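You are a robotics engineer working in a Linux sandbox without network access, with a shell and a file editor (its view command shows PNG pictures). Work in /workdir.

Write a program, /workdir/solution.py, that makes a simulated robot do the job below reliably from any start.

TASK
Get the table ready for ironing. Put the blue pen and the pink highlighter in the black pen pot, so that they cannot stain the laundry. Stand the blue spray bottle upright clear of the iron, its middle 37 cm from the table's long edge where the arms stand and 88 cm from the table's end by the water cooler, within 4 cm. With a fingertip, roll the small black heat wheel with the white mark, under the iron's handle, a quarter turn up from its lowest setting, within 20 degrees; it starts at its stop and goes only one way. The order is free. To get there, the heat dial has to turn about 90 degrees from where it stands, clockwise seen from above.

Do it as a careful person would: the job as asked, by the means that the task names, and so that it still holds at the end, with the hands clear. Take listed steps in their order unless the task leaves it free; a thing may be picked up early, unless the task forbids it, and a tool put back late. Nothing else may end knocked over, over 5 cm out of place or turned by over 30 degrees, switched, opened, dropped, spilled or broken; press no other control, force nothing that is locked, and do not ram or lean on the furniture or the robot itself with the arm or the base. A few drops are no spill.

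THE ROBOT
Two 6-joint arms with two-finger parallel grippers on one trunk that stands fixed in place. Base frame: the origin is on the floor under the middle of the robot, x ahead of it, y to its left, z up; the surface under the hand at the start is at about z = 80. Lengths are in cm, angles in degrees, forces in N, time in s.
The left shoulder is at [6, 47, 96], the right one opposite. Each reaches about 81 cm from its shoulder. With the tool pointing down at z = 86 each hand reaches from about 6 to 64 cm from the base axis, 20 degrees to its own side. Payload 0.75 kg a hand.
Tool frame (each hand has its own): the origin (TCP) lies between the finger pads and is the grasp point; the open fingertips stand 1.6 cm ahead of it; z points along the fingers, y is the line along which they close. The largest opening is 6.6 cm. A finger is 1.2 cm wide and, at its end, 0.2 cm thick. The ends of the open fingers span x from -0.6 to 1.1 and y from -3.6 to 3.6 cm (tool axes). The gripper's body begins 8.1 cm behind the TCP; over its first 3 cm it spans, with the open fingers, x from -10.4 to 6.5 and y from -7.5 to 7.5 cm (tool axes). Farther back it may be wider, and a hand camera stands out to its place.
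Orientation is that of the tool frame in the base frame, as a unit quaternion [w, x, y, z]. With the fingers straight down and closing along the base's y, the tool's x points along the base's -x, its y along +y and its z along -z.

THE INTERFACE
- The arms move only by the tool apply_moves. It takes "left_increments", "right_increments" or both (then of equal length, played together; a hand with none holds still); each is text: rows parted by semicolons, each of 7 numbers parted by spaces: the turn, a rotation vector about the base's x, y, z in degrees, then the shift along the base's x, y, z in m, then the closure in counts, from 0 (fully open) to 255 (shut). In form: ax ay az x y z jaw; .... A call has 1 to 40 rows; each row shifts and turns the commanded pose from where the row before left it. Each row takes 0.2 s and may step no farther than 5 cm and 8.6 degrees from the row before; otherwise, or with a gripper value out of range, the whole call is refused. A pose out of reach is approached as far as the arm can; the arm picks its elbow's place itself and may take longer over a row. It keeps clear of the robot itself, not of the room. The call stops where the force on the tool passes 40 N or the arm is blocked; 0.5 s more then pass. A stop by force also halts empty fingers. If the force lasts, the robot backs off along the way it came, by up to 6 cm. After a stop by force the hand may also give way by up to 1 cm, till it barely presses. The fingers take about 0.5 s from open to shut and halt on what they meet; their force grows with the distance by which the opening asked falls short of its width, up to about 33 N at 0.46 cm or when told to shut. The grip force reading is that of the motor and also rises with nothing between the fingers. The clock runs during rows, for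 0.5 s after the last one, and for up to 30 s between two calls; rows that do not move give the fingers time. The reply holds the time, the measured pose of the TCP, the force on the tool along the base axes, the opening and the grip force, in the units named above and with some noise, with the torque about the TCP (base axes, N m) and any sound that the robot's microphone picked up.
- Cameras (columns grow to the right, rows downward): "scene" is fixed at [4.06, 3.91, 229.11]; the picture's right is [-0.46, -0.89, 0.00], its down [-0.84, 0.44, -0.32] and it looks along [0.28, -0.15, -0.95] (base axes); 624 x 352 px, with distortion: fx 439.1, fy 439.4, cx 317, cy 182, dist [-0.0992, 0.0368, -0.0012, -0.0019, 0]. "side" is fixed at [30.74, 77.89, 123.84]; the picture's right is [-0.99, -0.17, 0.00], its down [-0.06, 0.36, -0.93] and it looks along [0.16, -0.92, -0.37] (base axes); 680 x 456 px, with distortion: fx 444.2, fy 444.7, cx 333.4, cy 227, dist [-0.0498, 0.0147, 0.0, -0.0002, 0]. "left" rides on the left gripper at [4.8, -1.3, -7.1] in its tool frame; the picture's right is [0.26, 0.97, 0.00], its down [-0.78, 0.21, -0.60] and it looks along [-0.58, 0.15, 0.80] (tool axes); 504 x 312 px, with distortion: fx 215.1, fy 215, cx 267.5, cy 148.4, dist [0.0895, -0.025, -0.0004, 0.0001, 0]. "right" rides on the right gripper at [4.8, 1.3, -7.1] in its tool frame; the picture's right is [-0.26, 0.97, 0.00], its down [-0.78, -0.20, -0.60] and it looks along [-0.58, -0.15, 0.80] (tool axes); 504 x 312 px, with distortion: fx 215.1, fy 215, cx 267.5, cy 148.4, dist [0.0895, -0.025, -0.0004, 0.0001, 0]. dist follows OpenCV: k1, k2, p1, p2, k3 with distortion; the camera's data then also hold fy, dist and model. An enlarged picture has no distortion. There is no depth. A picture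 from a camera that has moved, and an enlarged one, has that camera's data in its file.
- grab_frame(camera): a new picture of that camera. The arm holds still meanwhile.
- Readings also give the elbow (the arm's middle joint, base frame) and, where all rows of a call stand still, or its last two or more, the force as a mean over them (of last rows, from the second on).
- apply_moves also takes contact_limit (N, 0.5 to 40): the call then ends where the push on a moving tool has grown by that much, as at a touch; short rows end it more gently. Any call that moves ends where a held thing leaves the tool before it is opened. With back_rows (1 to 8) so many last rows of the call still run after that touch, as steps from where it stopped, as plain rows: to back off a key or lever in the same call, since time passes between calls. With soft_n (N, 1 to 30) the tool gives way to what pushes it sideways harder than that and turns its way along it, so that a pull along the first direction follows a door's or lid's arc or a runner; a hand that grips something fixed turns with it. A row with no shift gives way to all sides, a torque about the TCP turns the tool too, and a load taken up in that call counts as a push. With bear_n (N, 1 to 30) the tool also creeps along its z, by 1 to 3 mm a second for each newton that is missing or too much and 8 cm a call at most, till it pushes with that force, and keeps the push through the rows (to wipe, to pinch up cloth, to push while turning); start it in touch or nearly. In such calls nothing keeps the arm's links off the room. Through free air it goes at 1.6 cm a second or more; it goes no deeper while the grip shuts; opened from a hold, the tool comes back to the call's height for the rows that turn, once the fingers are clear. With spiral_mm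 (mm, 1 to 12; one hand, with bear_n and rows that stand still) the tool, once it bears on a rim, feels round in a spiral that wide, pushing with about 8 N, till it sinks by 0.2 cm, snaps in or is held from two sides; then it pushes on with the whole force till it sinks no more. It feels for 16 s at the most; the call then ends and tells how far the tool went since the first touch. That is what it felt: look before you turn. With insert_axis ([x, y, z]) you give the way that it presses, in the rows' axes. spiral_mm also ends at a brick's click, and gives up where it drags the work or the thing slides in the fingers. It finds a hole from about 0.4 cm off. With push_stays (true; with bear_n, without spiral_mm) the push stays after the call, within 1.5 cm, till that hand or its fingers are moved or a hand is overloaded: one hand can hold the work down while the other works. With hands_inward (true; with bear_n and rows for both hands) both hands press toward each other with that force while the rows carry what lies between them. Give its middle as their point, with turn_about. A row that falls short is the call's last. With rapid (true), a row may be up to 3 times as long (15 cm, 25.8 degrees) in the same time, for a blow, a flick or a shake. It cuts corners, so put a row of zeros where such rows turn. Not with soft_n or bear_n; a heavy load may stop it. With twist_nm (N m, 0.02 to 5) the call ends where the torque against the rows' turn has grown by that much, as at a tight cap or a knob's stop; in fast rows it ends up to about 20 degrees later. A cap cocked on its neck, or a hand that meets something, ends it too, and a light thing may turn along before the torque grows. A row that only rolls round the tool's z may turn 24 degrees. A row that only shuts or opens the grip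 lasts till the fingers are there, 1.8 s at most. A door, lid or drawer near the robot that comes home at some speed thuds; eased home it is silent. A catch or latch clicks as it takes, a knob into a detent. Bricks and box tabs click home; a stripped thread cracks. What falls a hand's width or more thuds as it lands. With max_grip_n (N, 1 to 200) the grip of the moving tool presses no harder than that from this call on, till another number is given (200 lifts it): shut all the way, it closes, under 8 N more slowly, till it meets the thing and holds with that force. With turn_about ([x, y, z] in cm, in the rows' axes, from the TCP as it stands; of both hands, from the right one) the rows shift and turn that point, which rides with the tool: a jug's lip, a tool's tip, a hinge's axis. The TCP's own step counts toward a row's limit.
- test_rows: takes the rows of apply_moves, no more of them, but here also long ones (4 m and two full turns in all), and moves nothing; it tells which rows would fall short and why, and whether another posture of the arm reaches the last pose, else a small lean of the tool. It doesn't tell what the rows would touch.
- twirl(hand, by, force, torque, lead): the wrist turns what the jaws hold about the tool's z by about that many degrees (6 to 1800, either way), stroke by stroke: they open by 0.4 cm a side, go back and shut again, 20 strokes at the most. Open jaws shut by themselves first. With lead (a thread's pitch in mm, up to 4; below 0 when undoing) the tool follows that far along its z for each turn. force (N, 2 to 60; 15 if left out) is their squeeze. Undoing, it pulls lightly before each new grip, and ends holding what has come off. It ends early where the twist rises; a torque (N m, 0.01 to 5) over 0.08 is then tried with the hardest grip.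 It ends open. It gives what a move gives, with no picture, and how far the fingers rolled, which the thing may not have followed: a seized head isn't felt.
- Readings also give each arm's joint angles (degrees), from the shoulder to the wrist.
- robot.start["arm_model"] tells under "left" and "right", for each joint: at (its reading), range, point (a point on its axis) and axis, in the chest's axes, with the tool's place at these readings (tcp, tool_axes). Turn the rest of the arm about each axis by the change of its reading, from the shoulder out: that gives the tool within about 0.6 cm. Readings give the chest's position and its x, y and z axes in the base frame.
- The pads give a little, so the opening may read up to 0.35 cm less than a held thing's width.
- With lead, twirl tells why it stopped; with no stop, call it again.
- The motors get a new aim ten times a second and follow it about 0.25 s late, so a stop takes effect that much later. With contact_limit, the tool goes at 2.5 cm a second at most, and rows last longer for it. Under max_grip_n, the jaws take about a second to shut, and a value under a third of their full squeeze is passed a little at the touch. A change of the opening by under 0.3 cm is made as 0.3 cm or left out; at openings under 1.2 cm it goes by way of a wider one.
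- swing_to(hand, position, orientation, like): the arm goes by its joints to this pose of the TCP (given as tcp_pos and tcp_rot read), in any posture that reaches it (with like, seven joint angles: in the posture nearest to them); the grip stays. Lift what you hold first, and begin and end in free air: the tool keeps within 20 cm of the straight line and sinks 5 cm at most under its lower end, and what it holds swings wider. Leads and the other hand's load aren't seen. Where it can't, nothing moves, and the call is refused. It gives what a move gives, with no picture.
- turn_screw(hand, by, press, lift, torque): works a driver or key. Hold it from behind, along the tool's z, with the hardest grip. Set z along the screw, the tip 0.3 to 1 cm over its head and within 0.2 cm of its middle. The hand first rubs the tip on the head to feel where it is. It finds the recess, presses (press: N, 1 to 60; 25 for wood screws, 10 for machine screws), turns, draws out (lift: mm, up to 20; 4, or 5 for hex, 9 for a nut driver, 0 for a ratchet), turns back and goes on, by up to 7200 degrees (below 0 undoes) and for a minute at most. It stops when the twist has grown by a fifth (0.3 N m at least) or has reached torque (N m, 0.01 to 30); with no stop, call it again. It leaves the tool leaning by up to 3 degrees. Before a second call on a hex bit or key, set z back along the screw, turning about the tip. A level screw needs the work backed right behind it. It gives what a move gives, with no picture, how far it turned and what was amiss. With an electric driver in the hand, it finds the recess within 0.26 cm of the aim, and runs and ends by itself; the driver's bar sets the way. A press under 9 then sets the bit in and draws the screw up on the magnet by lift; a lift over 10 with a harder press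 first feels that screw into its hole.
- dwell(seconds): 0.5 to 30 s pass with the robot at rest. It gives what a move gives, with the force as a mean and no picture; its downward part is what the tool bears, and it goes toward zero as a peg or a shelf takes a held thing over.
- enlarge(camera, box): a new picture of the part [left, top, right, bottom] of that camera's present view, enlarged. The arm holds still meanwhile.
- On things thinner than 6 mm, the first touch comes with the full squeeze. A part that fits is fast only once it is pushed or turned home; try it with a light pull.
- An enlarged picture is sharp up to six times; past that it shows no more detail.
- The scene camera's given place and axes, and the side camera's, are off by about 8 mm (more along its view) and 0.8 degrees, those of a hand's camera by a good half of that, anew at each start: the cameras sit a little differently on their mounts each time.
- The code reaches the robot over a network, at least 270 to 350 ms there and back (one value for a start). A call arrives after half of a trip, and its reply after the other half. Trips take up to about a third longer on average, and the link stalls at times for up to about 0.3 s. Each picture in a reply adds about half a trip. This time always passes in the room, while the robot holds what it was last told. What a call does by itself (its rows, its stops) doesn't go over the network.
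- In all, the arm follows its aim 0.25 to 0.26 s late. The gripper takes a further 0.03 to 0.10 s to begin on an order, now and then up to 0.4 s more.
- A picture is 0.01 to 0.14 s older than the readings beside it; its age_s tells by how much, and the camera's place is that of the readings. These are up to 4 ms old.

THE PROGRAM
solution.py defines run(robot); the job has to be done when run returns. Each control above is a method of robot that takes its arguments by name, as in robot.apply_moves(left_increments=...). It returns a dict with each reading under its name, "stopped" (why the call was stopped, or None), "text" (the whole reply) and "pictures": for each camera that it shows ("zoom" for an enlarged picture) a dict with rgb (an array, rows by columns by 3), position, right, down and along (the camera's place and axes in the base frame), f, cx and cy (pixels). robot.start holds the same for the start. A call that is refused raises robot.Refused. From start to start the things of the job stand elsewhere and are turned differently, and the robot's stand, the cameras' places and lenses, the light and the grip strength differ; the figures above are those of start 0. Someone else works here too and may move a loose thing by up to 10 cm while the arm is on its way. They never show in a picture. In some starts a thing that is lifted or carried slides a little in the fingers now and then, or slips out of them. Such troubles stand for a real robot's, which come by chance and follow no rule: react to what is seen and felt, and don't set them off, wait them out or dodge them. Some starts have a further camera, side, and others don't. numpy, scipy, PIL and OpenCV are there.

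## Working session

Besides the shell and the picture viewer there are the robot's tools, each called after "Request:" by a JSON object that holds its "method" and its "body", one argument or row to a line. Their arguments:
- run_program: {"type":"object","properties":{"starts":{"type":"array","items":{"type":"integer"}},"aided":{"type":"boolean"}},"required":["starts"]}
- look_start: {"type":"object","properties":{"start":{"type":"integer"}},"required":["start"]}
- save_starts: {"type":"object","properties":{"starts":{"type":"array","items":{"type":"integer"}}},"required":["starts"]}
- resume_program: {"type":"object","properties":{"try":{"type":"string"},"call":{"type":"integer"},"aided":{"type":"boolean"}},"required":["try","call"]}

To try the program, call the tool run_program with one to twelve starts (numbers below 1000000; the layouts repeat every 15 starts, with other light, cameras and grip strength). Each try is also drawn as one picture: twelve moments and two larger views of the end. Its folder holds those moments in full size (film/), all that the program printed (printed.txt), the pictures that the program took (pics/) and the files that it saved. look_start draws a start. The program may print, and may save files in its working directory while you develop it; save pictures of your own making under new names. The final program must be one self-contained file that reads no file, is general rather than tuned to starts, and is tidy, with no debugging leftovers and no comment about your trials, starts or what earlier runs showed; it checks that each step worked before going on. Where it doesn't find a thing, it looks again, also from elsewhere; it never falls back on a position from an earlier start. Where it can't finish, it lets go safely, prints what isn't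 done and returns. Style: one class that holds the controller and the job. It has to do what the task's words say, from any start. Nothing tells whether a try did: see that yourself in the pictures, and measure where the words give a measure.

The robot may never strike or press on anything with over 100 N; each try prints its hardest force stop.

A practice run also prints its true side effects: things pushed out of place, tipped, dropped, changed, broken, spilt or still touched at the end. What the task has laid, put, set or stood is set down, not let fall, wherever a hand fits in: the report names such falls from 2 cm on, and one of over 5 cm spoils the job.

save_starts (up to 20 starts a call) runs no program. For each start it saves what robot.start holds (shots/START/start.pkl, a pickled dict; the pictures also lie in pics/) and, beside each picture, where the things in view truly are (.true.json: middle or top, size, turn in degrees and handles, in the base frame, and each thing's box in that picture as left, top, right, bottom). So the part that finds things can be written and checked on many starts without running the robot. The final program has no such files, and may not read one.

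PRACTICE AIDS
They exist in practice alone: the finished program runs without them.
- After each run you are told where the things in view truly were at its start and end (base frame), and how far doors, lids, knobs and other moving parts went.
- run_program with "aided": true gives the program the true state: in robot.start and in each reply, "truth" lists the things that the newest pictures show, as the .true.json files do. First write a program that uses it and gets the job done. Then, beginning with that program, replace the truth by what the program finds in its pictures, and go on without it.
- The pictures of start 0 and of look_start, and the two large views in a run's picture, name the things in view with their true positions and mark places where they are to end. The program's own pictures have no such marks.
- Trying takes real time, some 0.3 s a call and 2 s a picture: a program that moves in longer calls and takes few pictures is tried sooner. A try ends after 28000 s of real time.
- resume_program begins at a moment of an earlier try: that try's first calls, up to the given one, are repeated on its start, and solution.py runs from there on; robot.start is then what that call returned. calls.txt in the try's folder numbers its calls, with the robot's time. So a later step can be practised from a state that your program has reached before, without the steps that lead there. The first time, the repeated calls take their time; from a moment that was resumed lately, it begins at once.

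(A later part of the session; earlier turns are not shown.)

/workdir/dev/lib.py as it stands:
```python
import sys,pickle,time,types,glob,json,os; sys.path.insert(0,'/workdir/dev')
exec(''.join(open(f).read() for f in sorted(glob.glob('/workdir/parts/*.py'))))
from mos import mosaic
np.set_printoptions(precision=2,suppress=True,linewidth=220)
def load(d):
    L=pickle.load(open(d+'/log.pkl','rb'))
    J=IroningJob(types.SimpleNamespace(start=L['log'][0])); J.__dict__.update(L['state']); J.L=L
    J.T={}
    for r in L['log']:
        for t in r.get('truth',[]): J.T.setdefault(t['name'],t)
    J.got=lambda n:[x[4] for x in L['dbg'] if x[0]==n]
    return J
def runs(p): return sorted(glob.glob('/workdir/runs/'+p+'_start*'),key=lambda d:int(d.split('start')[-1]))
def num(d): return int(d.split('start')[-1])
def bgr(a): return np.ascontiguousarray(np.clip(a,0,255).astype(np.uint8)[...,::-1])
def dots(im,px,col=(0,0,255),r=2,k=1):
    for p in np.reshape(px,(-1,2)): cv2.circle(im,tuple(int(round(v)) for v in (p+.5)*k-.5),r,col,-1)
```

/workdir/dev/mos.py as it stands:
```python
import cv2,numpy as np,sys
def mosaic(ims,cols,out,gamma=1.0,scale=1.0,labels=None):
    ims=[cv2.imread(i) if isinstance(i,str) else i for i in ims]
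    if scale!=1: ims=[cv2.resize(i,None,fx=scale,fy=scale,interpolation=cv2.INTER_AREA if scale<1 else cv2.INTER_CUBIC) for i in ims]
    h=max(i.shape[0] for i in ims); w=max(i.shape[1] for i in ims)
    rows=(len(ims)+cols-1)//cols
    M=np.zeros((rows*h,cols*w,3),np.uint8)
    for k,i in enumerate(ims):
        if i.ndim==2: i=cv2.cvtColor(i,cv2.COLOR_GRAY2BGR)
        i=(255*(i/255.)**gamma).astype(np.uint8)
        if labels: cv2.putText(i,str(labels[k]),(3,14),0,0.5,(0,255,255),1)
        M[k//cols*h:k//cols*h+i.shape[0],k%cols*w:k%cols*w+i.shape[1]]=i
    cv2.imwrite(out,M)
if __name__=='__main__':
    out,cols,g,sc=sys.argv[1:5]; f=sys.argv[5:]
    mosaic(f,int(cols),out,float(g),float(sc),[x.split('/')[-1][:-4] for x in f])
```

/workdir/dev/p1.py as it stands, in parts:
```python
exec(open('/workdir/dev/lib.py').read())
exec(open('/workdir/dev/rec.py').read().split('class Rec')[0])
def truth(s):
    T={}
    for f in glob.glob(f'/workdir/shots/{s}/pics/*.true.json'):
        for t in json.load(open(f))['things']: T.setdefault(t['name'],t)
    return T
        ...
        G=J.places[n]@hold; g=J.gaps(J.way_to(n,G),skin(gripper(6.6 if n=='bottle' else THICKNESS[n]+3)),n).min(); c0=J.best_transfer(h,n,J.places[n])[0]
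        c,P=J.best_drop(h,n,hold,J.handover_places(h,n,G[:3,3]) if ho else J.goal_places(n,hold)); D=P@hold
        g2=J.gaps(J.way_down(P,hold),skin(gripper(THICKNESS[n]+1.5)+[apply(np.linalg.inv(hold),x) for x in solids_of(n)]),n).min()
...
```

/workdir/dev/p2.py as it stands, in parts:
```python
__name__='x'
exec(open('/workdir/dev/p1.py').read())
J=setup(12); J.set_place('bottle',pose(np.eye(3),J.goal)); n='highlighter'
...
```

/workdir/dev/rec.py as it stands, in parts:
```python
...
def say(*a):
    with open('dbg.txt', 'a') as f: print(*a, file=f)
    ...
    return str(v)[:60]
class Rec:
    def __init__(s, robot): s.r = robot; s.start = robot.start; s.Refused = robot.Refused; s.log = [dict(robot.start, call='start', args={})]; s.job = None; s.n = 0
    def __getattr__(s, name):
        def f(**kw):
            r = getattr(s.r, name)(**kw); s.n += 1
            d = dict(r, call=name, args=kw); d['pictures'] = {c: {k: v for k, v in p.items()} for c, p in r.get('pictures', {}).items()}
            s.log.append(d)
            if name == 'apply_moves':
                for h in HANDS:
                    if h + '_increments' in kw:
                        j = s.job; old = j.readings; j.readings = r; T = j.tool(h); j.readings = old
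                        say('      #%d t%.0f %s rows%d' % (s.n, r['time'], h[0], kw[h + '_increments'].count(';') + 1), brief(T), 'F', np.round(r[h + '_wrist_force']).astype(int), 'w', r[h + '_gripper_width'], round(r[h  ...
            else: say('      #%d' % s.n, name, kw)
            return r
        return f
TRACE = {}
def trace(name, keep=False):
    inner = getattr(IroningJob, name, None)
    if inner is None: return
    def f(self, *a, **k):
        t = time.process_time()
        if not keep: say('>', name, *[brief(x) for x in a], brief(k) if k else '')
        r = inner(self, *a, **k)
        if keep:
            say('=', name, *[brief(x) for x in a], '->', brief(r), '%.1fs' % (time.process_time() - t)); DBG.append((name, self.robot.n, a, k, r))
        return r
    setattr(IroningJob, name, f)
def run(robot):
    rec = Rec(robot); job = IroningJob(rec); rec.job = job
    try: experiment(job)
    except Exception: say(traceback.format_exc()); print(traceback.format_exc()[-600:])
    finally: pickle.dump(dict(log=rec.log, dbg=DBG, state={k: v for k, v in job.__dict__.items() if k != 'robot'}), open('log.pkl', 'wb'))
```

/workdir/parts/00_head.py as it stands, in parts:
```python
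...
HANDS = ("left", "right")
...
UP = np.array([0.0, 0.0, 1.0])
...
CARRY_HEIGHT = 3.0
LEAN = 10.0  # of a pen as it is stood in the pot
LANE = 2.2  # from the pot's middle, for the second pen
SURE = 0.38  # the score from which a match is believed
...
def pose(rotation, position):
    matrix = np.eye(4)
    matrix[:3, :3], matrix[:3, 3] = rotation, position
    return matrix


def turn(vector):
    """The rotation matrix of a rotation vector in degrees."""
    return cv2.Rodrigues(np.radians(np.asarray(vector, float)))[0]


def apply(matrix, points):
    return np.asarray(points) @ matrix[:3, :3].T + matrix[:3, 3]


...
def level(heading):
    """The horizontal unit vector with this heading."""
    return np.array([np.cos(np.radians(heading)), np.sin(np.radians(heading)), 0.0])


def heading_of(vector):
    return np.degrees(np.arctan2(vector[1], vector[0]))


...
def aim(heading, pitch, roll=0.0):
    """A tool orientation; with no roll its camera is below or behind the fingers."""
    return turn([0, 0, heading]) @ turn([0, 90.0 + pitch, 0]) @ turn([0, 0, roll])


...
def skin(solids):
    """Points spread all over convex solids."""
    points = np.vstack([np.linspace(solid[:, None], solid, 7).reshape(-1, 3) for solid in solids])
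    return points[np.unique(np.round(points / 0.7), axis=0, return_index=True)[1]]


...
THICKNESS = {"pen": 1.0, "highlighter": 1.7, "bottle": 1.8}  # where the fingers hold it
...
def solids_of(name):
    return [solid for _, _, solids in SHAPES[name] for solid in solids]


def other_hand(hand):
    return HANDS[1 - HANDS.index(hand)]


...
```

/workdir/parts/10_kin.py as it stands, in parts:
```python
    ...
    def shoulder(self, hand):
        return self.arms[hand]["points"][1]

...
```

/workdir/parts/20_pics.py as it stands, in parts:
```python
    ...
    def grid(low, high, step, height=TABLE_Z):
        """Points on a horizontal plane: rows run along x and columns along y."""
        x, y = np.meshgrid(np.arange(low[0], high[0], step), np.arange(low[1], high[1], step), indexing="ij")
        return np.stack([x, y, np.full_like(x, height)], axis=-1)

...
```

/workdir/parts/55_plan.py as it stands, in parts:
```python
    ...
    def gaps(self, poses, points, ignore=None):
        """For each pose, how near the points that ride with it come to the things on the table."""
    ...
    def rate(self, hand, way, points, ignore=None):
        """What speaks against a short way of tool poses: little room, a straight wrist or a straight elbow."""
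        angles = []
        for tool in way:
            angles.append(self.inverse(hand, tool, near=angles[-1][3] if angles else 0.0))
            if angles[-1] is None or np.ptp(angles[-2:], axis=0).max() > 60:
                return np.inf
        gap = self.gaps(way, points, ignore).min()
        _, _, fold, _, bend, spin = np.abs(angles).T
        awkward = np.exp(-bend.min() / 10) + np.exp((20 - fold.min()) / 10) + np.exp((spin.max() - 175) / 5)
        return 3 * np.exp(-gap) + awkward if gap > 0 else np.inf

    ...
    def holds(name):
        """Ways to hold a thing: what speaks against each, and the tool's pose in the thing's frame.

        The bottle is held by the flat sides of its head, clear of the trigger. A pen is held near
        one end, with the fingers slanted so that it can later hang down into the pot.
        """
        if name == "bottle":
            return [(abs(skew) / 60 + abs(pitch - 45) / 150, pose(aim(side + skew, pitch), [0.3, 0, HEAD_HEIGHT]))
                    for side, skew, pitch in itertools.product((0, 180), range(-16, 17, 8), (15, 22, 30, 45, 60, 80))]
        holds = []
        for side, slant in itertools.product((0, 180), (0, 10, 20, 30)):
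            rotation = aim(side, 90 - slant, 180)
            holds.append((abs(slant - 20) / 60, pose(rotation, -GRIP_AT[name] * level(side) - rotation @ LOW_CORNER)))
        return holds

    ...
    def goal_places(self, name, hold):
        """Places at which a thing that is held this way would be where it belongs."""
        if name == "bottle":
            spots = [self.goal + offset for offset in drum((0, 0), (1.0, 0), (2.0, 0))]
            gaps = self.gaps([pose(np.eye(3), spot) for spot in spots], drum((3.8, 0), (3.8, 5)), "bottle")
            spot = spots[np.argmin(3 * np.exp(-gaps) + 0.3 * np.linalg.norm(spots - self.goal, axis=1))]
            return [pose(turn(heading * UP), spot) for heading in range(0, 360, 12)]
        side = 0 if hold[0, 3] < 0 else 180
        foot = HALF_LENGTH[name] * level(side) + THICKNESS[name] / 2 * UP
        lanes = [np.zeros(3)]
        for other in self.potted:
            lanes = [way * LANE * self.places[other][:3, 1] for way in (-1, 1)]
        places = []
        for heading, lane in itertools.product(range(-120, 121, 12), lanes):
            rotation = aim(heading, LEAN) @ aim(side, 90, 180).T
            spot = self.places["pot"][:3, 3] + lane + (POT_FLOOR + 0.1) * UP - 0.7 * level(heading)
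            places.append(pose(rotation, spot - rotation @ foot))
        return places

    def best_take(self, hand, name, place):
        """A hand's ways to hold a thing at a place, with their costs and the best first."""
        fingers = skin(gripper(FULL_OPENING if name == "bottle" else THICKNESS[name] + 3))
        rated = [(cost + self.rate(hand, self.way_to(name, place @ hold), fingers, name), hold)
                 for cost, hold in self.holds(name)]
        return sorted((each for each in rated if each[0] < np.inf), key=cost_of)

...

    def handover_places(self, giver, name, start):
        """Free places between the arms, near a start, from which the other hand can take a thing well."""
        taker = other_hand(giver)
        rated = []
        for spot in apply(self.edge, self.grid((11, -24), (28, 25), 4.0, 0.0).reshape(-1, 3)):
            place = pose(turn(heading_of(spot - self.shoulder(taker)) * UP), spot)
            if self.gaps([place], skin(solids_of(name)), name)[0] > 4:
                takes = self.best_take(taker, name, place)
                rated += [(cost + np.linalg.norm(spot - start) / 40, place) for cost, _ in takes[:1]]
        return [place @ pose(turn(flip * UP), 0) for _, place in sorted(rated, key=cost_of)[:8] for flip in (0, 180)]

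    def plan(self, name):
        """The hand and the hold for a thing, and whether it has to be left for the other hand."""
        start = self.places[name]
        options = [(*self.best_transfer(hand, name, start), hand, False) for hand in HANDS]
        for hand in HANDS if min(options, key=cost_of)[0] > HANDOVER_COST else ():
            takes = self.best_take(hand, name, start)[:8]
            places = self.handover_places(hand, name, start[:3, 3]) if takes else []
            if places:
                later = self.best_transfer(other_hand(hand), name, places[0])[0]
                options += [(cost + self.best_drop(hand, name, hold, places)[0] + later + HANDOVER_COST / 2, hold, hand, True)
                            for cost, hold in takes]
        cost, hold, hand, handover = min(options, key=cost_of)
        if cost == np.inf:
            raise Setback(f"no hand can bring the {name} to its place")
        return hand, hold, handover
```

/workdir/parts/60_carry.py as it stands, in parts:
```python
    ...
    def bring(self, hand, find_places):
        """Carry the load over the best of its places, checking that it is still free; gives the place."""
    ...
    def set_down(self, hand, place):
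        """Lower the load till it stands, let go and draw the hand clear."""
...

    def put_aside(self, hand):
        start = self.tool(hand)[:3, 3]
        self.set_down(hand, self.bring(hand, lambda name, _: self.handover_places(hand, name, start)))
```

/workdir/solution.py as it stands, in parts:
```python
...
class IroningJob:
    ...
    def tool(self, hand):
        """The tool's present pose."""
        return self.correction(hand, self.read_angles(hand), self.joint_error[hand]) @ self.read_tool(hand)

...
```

```bash
cd /workdir && cat > dev/sub.py <<'E'
def sub(f,a,b,n=1):
    f='/workdir/parts/'+[x for x in __import__('os').listdir('/workdir/parts') if x.startswith(f)][0] if len(f)==2 else f
    s=open(f).read(); assert s.count(a)==n,(f,a,s.count(a)); open(f,'w').write(s.replace(a,b))
def between(f,a,b,new):
    f='/workdir/parts/'+[x for x in __import__('os').listdir('/workdir/parts') if x.startswith(f)][0] if len(f)==2 else f
    s=open(f).read(); i=s.index(a); j=s.index(b,i+1) if b else len(s); open(f,'w').write(s[:i]+new+s[j:])
E
python - <<'E'
import sys; sys.path.insert(0,'dev')
from sub import *
between('55','    def handover_places','    def plan','''    def handover_places(self, giver, name):
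        """Free places between the arms from which the other hand can take a thing well."""
        taker = other_hand(giver)
        spots = apply(self.edge, self.grid((11, -24), (28, 25), 4.0, 0.0).reshape(-1, 3))
        spots = sorted(spots, key=lambda spot: max(np.linalg.norm(spot - self.shoulder(hand)) for hand in HANDS))
        places = [pose(turn((heading_of(spot - self.shoulder(taker)) + swing) * UP), spot)
                  for spot in spots for swing in (0, 45, 90, 135)]
        free = itertools.compress(places, self.gaps(places, skin(solids_of(name)), name) > 3.5)
        rated = [(cost, place) for place in itertools.islice(free, 40) for cost, _ in self.best_take(taker, name, place)[:1]]
        return [place @ pose(turn(flip * UP), 0) for _, place in sorted(rated, key=cost_of)[:15] for flip in (0, 180)]

''')
sub('55','self.handover_places(hand, name, start[:3, 3])','self.handover_places(hand, name)')
sub('55','(0, 10, 20, 30)','(10, 20, 30)')
sub('55','''        lanes = [np.zeros(3)]
''','''        lean = max(10.0, 30 - np.degrees(np.arccos(-hold[2, 2])))
        lanes = [np.zeros(3)]
''')
sub('55','aim(heading, LEAN)','aim(heading, lean)')
sub('55','- 0.7 * level(heading)','- 0.07 * lean * level(heading)')
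sub('55','''        _, _, fold, _, bend, spin = np.abs(angles).T
        awkward = np.exp(-bend.min() / 10) + np.exp((20 - fold.min()) / 10) + np.exp((spin.max() - 175) / 5)
''','''        _, _, fold, roll, bend, spin = np.abs(angles).T
        awkward = (np.exp(-bend.min() / 10) + np.exp((20 - fold.min()) / 10) + np.exp((spin.max() - 175) / 5)
                   + (np.sin(np.radians(roll)) * bend).max() / 200)
''')
sub('55','little room, a straight wrist or a straight elbow','little room, or awkward joint angles')
sub('00','LEAN = 10.0  # of a pen as it is stood in the pot\n','')
between('60','    def put_aside',None,'''    def put_aside(self, hand):
        self.set_down(hand, self.bring(hand, lambda name, _: self.handover_places(hand, name)))
''')
sub('dev/p1.py','handover_places(h,n,G[:3,3])','handover_places(h,n)')
sub('/workdir/dev/rec.py','''def run(robot):
    rec''','''def run(robot):
    global IroningJob
    rec''')
E
python dev/p1.py 0 1 8 | sed 's/  */ /g' > /tmp/a & python dev/p1.py 12 3 | sed 's/  */ /g' > /tmp/b; wait; cat /tmp/a /tmp/b
```

```text
0 bot l 0.6 <51.00 -4.70 97.10 h-74 p45.0 r0> [ 43 47 44 28 51 -41] g6.0 -> <59.76 27.18 97.10 h-20 p45.0 r-0> [20 19 93 -1 23 1] g6.0 c0.1 3s
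0 hig r 2.6 <44.78 -8.92 81.62 h91 p70.0 r180> [ 39 40 80 21 50 116] g6.0 -> <44.70 16.85 91.29 h60 p30.0 r0> [58 56 47 5 17 -5] g0.6 c2.5 0s
0 pen l 1.8 <44.23 30.38 81.62 h-149 p70.0 r180> [17 33 92 16 69 40] g2.8 -> <42.51 17.35 92.53 h-108 p30.0 r-0> [ 17 28 97 64 74 -121] g0.9 c1.6 1s
1 bot l 1.3 <51.00 -14.70 97.10 h-74 p15.0 r-0> [ 47 60 38 71 27 -76] g2.3 -> <59.85 17.26 97.10 h-44 p15.0 r-0> [ 22 27 99 -48 -29 39] g6.0 c0.2 2s
1 hig r 1.8 <30.49 -26.66 81.56 h52 p60.0 r180> [ 34 4 148 98 9 66] g6.0 -> <46.16 -3.02 91.55 h72 p40.0 r-0> [ 40 29 90 59 28 -78] g1.1 c1.2 0s
1 pen l 1.6 <37.19 20.21 81.62 h-73 p70.0 r180> [ 35 19 119 26 29 120] g6.0 -> <43.88 -3.08 92.53 h-96 p30.0 r-0> [ 40 41 73 70 50 -98] g0.9 c1.4 0s
8 pen l 0.9 <46.38 35.69 81.62 h-43 p70.0 r180> [ 11 19 118 23 28 128] g6.0 -> <41.14 12.69 92.53 h-24 p30.0 r-0> [ 55 13 123 -112 29 132] g1.7 c0.7 0s
8 bot l 0.6 <51.00 -4.70 97.10 h-74 p45.0 r0> [ 43 47 44 28 51 -41] g6.0 -> <59.76 27.18 97.10 h-20 p45.0 r-0> [20 19 93 -1 23 1] g6.0 c0.1 3s
8 hig r 2.9 <47.11 -32.08 81.62 h-176 p70.0 r180> [18 41 78 5 81 12] g3.3 -> <40.33 11.03 91.29 h36 p30.0 r0> [ 67 43 72 -72 28 87] g0.2 c2.7 1s
12 bot l 0.4 <51.00 0.30 97.10 h-90 p45.0 r0> [ 36 46 47 40 63 -65] g6.0 -> <59.71 32.06 97.10 h-12 p45.0 r0> [17 16 97 -9 22 12] g6.0 c0.1 3s
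12 hig r HO inf <39.91 -19.26 81.62 h159 p70.0 r180> [32 36 87 17 70 45] g6.0 -> <34.30 1.24 81.62 h37 p70.0 r180> [ 63 40 80 -13 43 -146] g5.4 c0.1 1s
12 pen l 1.7 <44.47 44.57 81.62 h-98 p70.0 r180> [ -6 24 109 24 55 60] g6.0 -> <42.65 19.56 92.53 h0 p30.0 r-0> [ 55 13 123 -90 45 126] g0.8 c1.6 1s
3 bot l 0.6 <51.00 -4.70 97.10 h-74 p45.0 r0> [ 43 47 44 28 52 -41] g6.0 -> <59.76 27.18 97.10 h-20 p45.0 r-0> [20 19 93 -1 23 1] g6.0 c0.1 3s
3 hig r 2.3 <38.20 -30.80 81.62 h5 p70.0 r180> [ 32 11 132 -25 21 -131] g6.0 -> <45.40 15.35 91.29 h60 p30.0 r0> [ 57 53 52 10 15 -11] g0.6 c2.1 0s
3 pen l 1.7 <47.83 34.17 81.62 h-82 p70.0 r180> [ 8 27 105 27 46 88] g4.7 -> <43.21 15.85 92.53 h-108 p30.0 r-0> [ 19 30 94 65 73 -120] g0.9 c1.5 1s
```

```bash
cd /workdir && python - <<'E'
exec(open('/workdir/dev/lib.py').read())
J=load('/workdir/runs/007_start0')
for r in J.L['log'][56:64]: print(r['call'],[t['name'] for t in r.get('truth',[])][:8],len(r.get('truth',[])))
E
python - <<'E'
import sys; sys.path.insert(0,'/workdir/dev')
from sub import *
f='/workdir/dev/rec.py'
sub(f,'    global IroningJob\n','')
sub(f,'''            else: say('      #%d' % s.n, name, kw)
''','''            else: say('      #%d' % s.n, name, kw)
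            for t in r.get('truth', []):
                n = NAMES.get(t['name'])
                if not n: continue
                v = np.r_[t['centre'], t.get('yaw', 0) / 10, t.get('tilt', 0) / 10, t.get('now', 0) / 10]; old = s.truth.get(n); s.truth[n] = v
                if old is None: s.first[n] = v; continue
                held = [h for h in HANDS if s.job.held.get(h, (0,))[0] == n]
                if held and name == 'apply_moves':
                    j = s.job; o = j.readings; j.readings = r; T = j.tool(held[0]); j.readings = o; P = T @ np.linalg.inv(j.held[held[0]][1])
                    c = apply(P, [0, 0, 6.9 if n == 'bottle' else THICKNESS[n] / 2])
                    say('        ~ in hand', n, v[:3], 'off', v[:3] - c, 'tool', (v[:3] - c) @ T[:3, :3], 'yaw', v[3] * 10, 'tilt', v[4] * 10, 'exp %.0f' % np.degrees(np.arccos(P[2, 2]) if n == 'bottle' else np.arcsin(abs(P[2, 0]))))
                elif not held and np.abs(v - old).max() > 0.25: say('        * moved', n, old * [1, 1, 1, 10, 10, 10], '->', v * [1, 1, 1, 10, 10, 10])
''')
sub(f,'s.job = None; s.n = 0','s.job = None; s.n = 0; s.truth = {}; s.first = {}')
sub(f,'class Rec:',"NAMES = {'pen': 'pen', 'highlighter': 'highlighter', 'pen pot': 'pot', 'blue spray bottle': 'bottle', 'heat dial': 'wheel', 'black iron': 'iron', 'trigger': 'trigger'}\nclass Rec:")
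E
cd /workdir; cat > mk.sh <<'E'
#!/bin/bash
# mk.sh [experiment file]: builds solution.py; with a file, a development build
cd /workdir
if [ -z "$1" ]; then cat parts/*.py > solution.py; else cat parts/*.py dev/rec.py $1 > solution.py; fi
python -c "import ast;ast.parse(open('solution.py').read())" && wc -l solution.py
E
cat > dev/full.py <<'E'
for n in ('put_away','take','set_down','travel','lower','recover','observe','turn_wheel','carry_upright','stroke'): trace(n)
for n in ('calibrate','find','find_in_pot','plan','bring','find_mark'): trace(n,True)
_print = print
def print(*a): _print(*a); say('!!', *a)
def experiment(j): j.run()
E
./mk.sh dev/full.py
```

```text
apply_moves ['heat dial', 'pen', 'pen pot', 'highlighter', 'blue spray bottle', 'packing table', 'trigger', 'spray head'] 11
apply_moves ['heat dial', 'pen', 'pen pot', 'highlighter', 'blue spray bottle', 'packing table', 'trigger', 'spray head'] 11
enlarge ['heat dial', 'pen', 'pen pot', 'highlighter', 'blue spray bottle', 'packing table', 'trigger', 'spray head'] 11
apply_moves ['heat dial', 'pen', 'pen pot', 'highlighter', 'blue spray bottle', 'packing table', 'strip of tape', 'strip of tape'] 9
apply_moves ['heat dial', 'pen', 'pen pot', 'highlighter', 'blue spray bottle', 'packing table', 'spray head', 'trigger'] 9
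apply_moves ['heat dial', 'pen', 'pen pot', 'highlighter', 'blue spray bottle', 'packing table', 'spray head', 'trigger'] 9
apply_moves ['heat dial', 'pen', 'pen pot', 'highlighter', 'blue spray bottle', 'packing table', 'spray head', 'trigger'] 9
enlarge ['heat dial', 'pen', 'pen pot', 'highlighter', 'blue spray bottle', 'packing table', 'spray head', 'trigger'] 9
1195 solution.py
```

Request:
{"method": "run_program", "body": {
  "starts": [3,2],
  "aided": true
}}

```text
start 3: the program crashed; ended at 0 s after 0 calls; force stops 0; side effects: none; picture: runs/008_start3/film.png
truly, at the start (base frame, cm): heat dial middle [69.0, -21.0, 86.3], turned to 0.0 degrees (shut 0.0, open 210.0); pen middle [48.5, 29.4, 80.5], turned 98.0 degrees; pen pot middle [45.2, 15.0, 84.9], turned -173.0 degrees; highlighter middle [42.8, -30.4, 80.8], turned 5.0 degrees; blue spray bottle middle [51.0, -5.0, 86.9], turned -90.0 degrees; packing table top [84.0, 17.0, 80.0], turned -90.0 degrees; strip of tape middle [36.5, -79.8, 80.0], turned -90.0 degrees; trigger middle [51.0, -1.5, 94.3], turned to -0.0 degrees (shut 0.0, open 20.0); strip of tape middle [42.5, -79.8, 80.0], turned -90.0 degrees; spray head middle [51.0, -3.9, 89.5], turned -90.0 degrees; strip of tape middle [48.5, -79.8, 80.0], turned -90.0 degrees
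truly, at the end (base frame, cm): heat dial middle [69.0, -21.0, 86.3], turned to 0.0 degrees (shut 0.0, open 210.0); pen middle [48.5, 29.4, 80.5], turned 98.0 degrees; pen pot middle [45.2, 15.0, 84.9], turned -173.0 degrees; highlighter middle [42.8, -30.4, 80.8], turned 5.0 degrees; blue spray bottle middle [51.0, -5.0, 86.9], turned -90.0 degrees; packing table top [84.0, 17.0, 80.0], turned -90.0 degrees; strip of tape middle [36.5, -79.8, 80.0], turned -90.0 degrees; trigger middle [51.0, -1.5, 94.3], turned to -0.0 degrees (shut 0.0, open 20.0); strip of tape middle [42.5, -79.8, 80.0], turned -90.0 degrees; spray head middle [51.0, -3.9, 89.5], turned -90.0 degrees; strip of tape middle [48.5, -79.8, 80.0], turned -90.0 degrees
truly, parts that move: heat dial turns from 0 (shut) to 210 (open) degrees: 0 at the start, 0 to 0 on the way, 0 at the end; trigger turns from 0 (shut) to 20 (open) degrees: -0 at the start, -0 to -0 on the way, -0 at the end
Traceback (most recent call last):
  File "solution.py", line 1188, in run
    try: experiment(job)
         ~~~~~~~~~~^^^^^
  File "solution.py", line 1195, in experiment
    def experiment(j): j.run()
                       ~~~~~^^
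  File "solution.py", line 1113, in run
    self.survey()
    ~~~~~~~~~~~^^
  File "solution.py", line 613, in survey
    self.park(hand)
    ~~~~~~~~~^^^^^^
  File "solution.py", line 380, in park
    self.travel(hand, parked)
    ~~~~~~~~~~~^^^^^^^^^^^^^^
  File "solution.py", line 1180, in f
    if not keep: say('>', name, *[brief(x) for x in a], brief(k) if k else '')
                 ~~~^^^^^^^^^^^^^^^^^^^^^^^^^^^^^^^^^^^^^^^^^^^^^^^^^^^^^^^^^^
  File "solution.py", line 1136, in say
    with open('dbg.txt', 'a') as f: print(*a, file=f)
                                    ~~~~~^^^^^^^^^^^^
TypeError: print() got an unexpected keyword argument 'file'

During handling of the above exception, another exception occurred:

Traceback (most recent call last):
  File "solution.py", line 1189, in run
    except Exception: say(traceback.format_exc()); print(traceback.format_exc()[-600:])
                      ~~~^^^^^^^^^^^^^^^^^^^^^^^^
  File "solution.py", line 1136, in say
    with open('dbg.txt', 'a') as f: print(*a, file=f)
                                    ~~~~~^^^^^^^^^^^^
TypeError: print() got an unexpected keyword argument 'file'

start 2: the program crashed; ended at 0 s after 0 calls; force stops 0; side effects: none; picture: runs/008_start2/film.png
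truly, at the start (base frame, cm): heat dial middle [69.0, -21.0, 86.3], turned to 0.0 degrees (shut 0.0, open 210.0); pen middle [48.3, 34.1, 80.5], turned 100.0 degrees; pen pot middle [42.4, 8.4, 84.9], turned 173.0 degrees; highlighter middle [31.9, -21.3, 80.8], turned -103.0 degrees; blue spray bottle middle [51.0, -5.0, 86.9], turned -90.0 degrees; packing table top [84.0, 17.0, 80.0], turned -90.0 degrees; strip of tape middle [36.5, -79.8, 80.0], turned -90.0 degrees; strip of tape middle [42.5, -79.8, 80.0], turned -90.0 degrees; trigger middle [51.0, -1.5, 94.3], turned to -0.0 degrees (shut 0.0, open 20.0); spray head middle [51.0, -3.9, 89.5], turned -90.0 degrees; strip of tape middle [48.5, -79.8, 80.0], turned -90.0 degrees; creased handkerchief middle [65.8, -61.3, 80.1], its own corners [[51.8, -48.6, 80.1], [52.8, -73.4, 80.2], [78.2, -73.1, 80.1], [77.3, -48.2, 80.1]], 100% lying open
truly, at the end (base frame, cm): heat dial middle [69.0, -21.0, 86.3], turned to 0.0 degrees (shut 0.0, open 210.0); pen middle [48.3, 34.1, 80.5], turned 100.0 degrees; pen pot middle [42.4, 8.4, 84.9], turned 173.0 degrees; highlighter middle [31.9, -21.3, 80.8], turned -103.0 degrees; blue spray bottle middle [51.0, -5.0, 86.9], turned -90.0 degrees; packing table top [84.0, 17.0, 80.0], turned -90.0 degrees; strip of tape middle [36.5, -79.8, 80.0], turned -90.0 degrees; strip of tape middle [42.5, -79.8, 80.0], turned -90.0 degrees; trigger middle [51.0, -1.5, 94.3], turned to -0.0 degrees (shut 0.0, open 20.0); spray head middle [51.0, -3.9, 89.5], turned -90.0 degrees; strip of tape middle [48.5, -79.8, 80.0], turned -90.0 degrees; creased handkerchief middle [65.8, -61.3, 80.1], its own corners [[51.8, -48.6, 80.1], [52.8, -73.4, 80.2], [78.2, -73.1, 80.1],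 [77.3, -48.2, 80.1]], 100% lying open
truly, parts that move: heat dial turns from 0 (shut) to 210 (open) degrees: 0 at the start, 0 to 0 on the way, 0 at the end; trigger turns from 0 (shut) to 20 (open) degrees: -0 at the start, -0 to -0 on the way, -0 at the end
Traceback (most recent call last):
  File "solution.py", line 1188, in run
    try: experiment(job)
         ~~~~~~~~~~^^^^^
  File "solution.py", line 1195, in experiment
    def experiment(j): j.run()
                       ~~~~~^^
  File "solution.py", line 1113, in run
    self.survey()
    ~~~~~~~~~~~^^
  File "solution.py", line 613, in survey
    self.park(hand)
    ~~~~~~~~~^^^^^^
  File "solution.py", line 380, in park
    self.travel(hand, parked)
    ~~~~~~~~~~~^^^^^^^^^^^^^^
  File "solution.py", line 1180, in f
    if not keep: say('>', name, *[brief(x) for x in a], brief(k) if k else '')
                 ~~~^^^^^^^^^^^^^^^^^^^^^^^^^^^^^^^^^^^^^^^^^^^^^^^^^^^^^^^^^^
  File "solution.py", line 1136, in say
    with open('dbg.txt', 'a') as f: print(*a, file=f)
                                    ~~~~~^^^^^^^^^^^^
TypeError: print() got an unexpected keyword argument 'file'

During handling of the above exception, another exception occurred:

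Traceback (most recent call last):
  File "solution.py", line 1189, in run
    except Exception: say(traceback.format_exc()); print(traceback.format_exc()[-600:])
                      ~~~^^^^^^^^^^^^^^^^^^^^^^^^
  File "solution.py", line 1136, in say
    with open('dbg.txt', 'a') as f: print(*a, file=f)
                                    ~~~~~^^^^^^^^^^^^
TypeError: print() got an unexpected keyword argument 'file'
```

```bash
cd /workdir && sed -i "s/with open('dbg.txt', 'a') as f: print(\*a, file=f)/with open('dbg.txt', 'a') as f: f.write(' '.join(map(str, a)) + '\\\\n')/" dev/rec.py && grep -n "dbg.txt" dev/rec.py && wc -l parts/* && ./mk.sh dev/full.py
```

```text
8:    with open('dbg.txt', 'a') as f: f.write(' '.join(map(str, a)) + '\n')
  208 parts/00_head.py
   81 parts/10_kin.py
   91 parts/15_move.py
  112 parts/20_pics.py
  100 parts/30_cal.py
   32 parts/35_survey.py
   57 parts/40_find.py
   46 parts/45_table.py
   98 parts/50_watch.py
  133 parts/55_plan.py
  108 parts/60_carry.py
    5 parts/65_wheel.py
   53 parts/70_main.py
    4 parts/99_run.py
 1128 total
1195 solution.py
```

Request:
{"method": "run_program", "body": {
  "starts": [3],
  "aided": true
}}

```text
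start 3: the program crashed; ended at 740 s after 405 calls; force stops 1, the hardest at 40 N; side effects: none; picture: runs/009_start3/film.png
truly, at the start (base frame, cm): heat dial middle [69.0, -21.0, 86.3], turned to 0.0 degrees (shut 0.0, open 210.0); pen middle [48.5, 29.4, 80.5], turned 98.0 degrees; pen pot middle [45.2, 15.0, 84.9], turned -173.0 degrees; highlighter middle [42.8, -30.4, 80.8], turned 5.0 degrees; blue spray bottle middle [51.0, -5.0, 86.9], turned -90.0 degrees; packing table top [84.0, 17.0, 80.0], turned -90.0 degrees; strip of tape middle [36.5, -79.8, 80.0], turned -90.0 degrees; trigger middle [51.0, -1.5, 94.3], turned to -0.0 degrees (shut 0.0, open 20.0); strip of tape middle [42.5, -79.8, 80.0], turned -90.0 degrees; spray head middle [51.0, -3.9, 89.5], turned -90.0 degrees; strip of tape middle [48.5, -79.8, 80.0], turned -90.0 degrees
truly, at the end (base frame, cm): heat dial middle [69.0, -21.0, 86.3], turned to 0.0 degrees (shut 0.0, open 210.0); pen middle [45.5, 15.5, 86.4], turned 34.0 degrees; pen pot middle [45.2, 15.0, 84.9], turned -173.0 degrees; highlighter middle [34.4, 4.4, 80.8], turned 78.0 degrees; blue spray bottle middle [60.0, 26.6, 86.9], turned -25.0 degrees; packing table top [84.0, 17.0, 80.0], turned -90.0 degrees; strip of tape middle [36.5, -79.8, 80.0], turned -90.0 degrees; strip of tape middle [42.5, -79.8, 80.0], turned -90.0 degrees; strip of tape middle [48.5, -79.8, 80.0], turned -90.0 degrees
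truly, parts that move: heat dial turns from 0 (shut) to 210 (open) degrees: 0 at the start, 0 to 0 on the way, 0 at the end; trigger turns from 0 (shut) to 20 (open) degrees: -0 at the start, -0 to -0 on the way, -0 at the end
Setback: the left arm was stopped: stopped in row 3 (left hand): the force on the tool passed its limit at 40 N (the readings are from after the stop); the commanded pose is now the measured one
Setback: something is in the way of the highlighter
Setback: something is in the way of the highlighter
Setback: the fingers missed the pen
Setback: something is in the way of the bottle
Setback: something is in the way of the highlighter
Setback: the pen slipped out of the fingers
Setback: the fingers missed the highlighter
Setback: the fingers missed the highlighter
Setback: something is in the way of the highlighter
Setback: something is in the way of the highlighter
Not done: highlighter
Traceback (most recent call last):
  File "solution.py", line 1190, in run
    finally: pickle.dump(dict(log=rec.log, dbg=DBG, state={k: v for k, v in job.__dict__.items() if k != 'robot'}), open('log.pkl', 'wb'))
             ~~~~~~~~~~~^^^^^^^^^^^^^^^^^^^^^^^^^^^^^^^^^^^^^^^^^^^^^^^^^^^^^^^^^^^^^^^^^^^^^^^^^^^^^^^^^^^^^^^^^^^^^^^^^^^^^^^^^^^^^^^^^^
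AttributeError: Can't get local object 'IroningJob.put_aside.<locals>.<lambda>'
```

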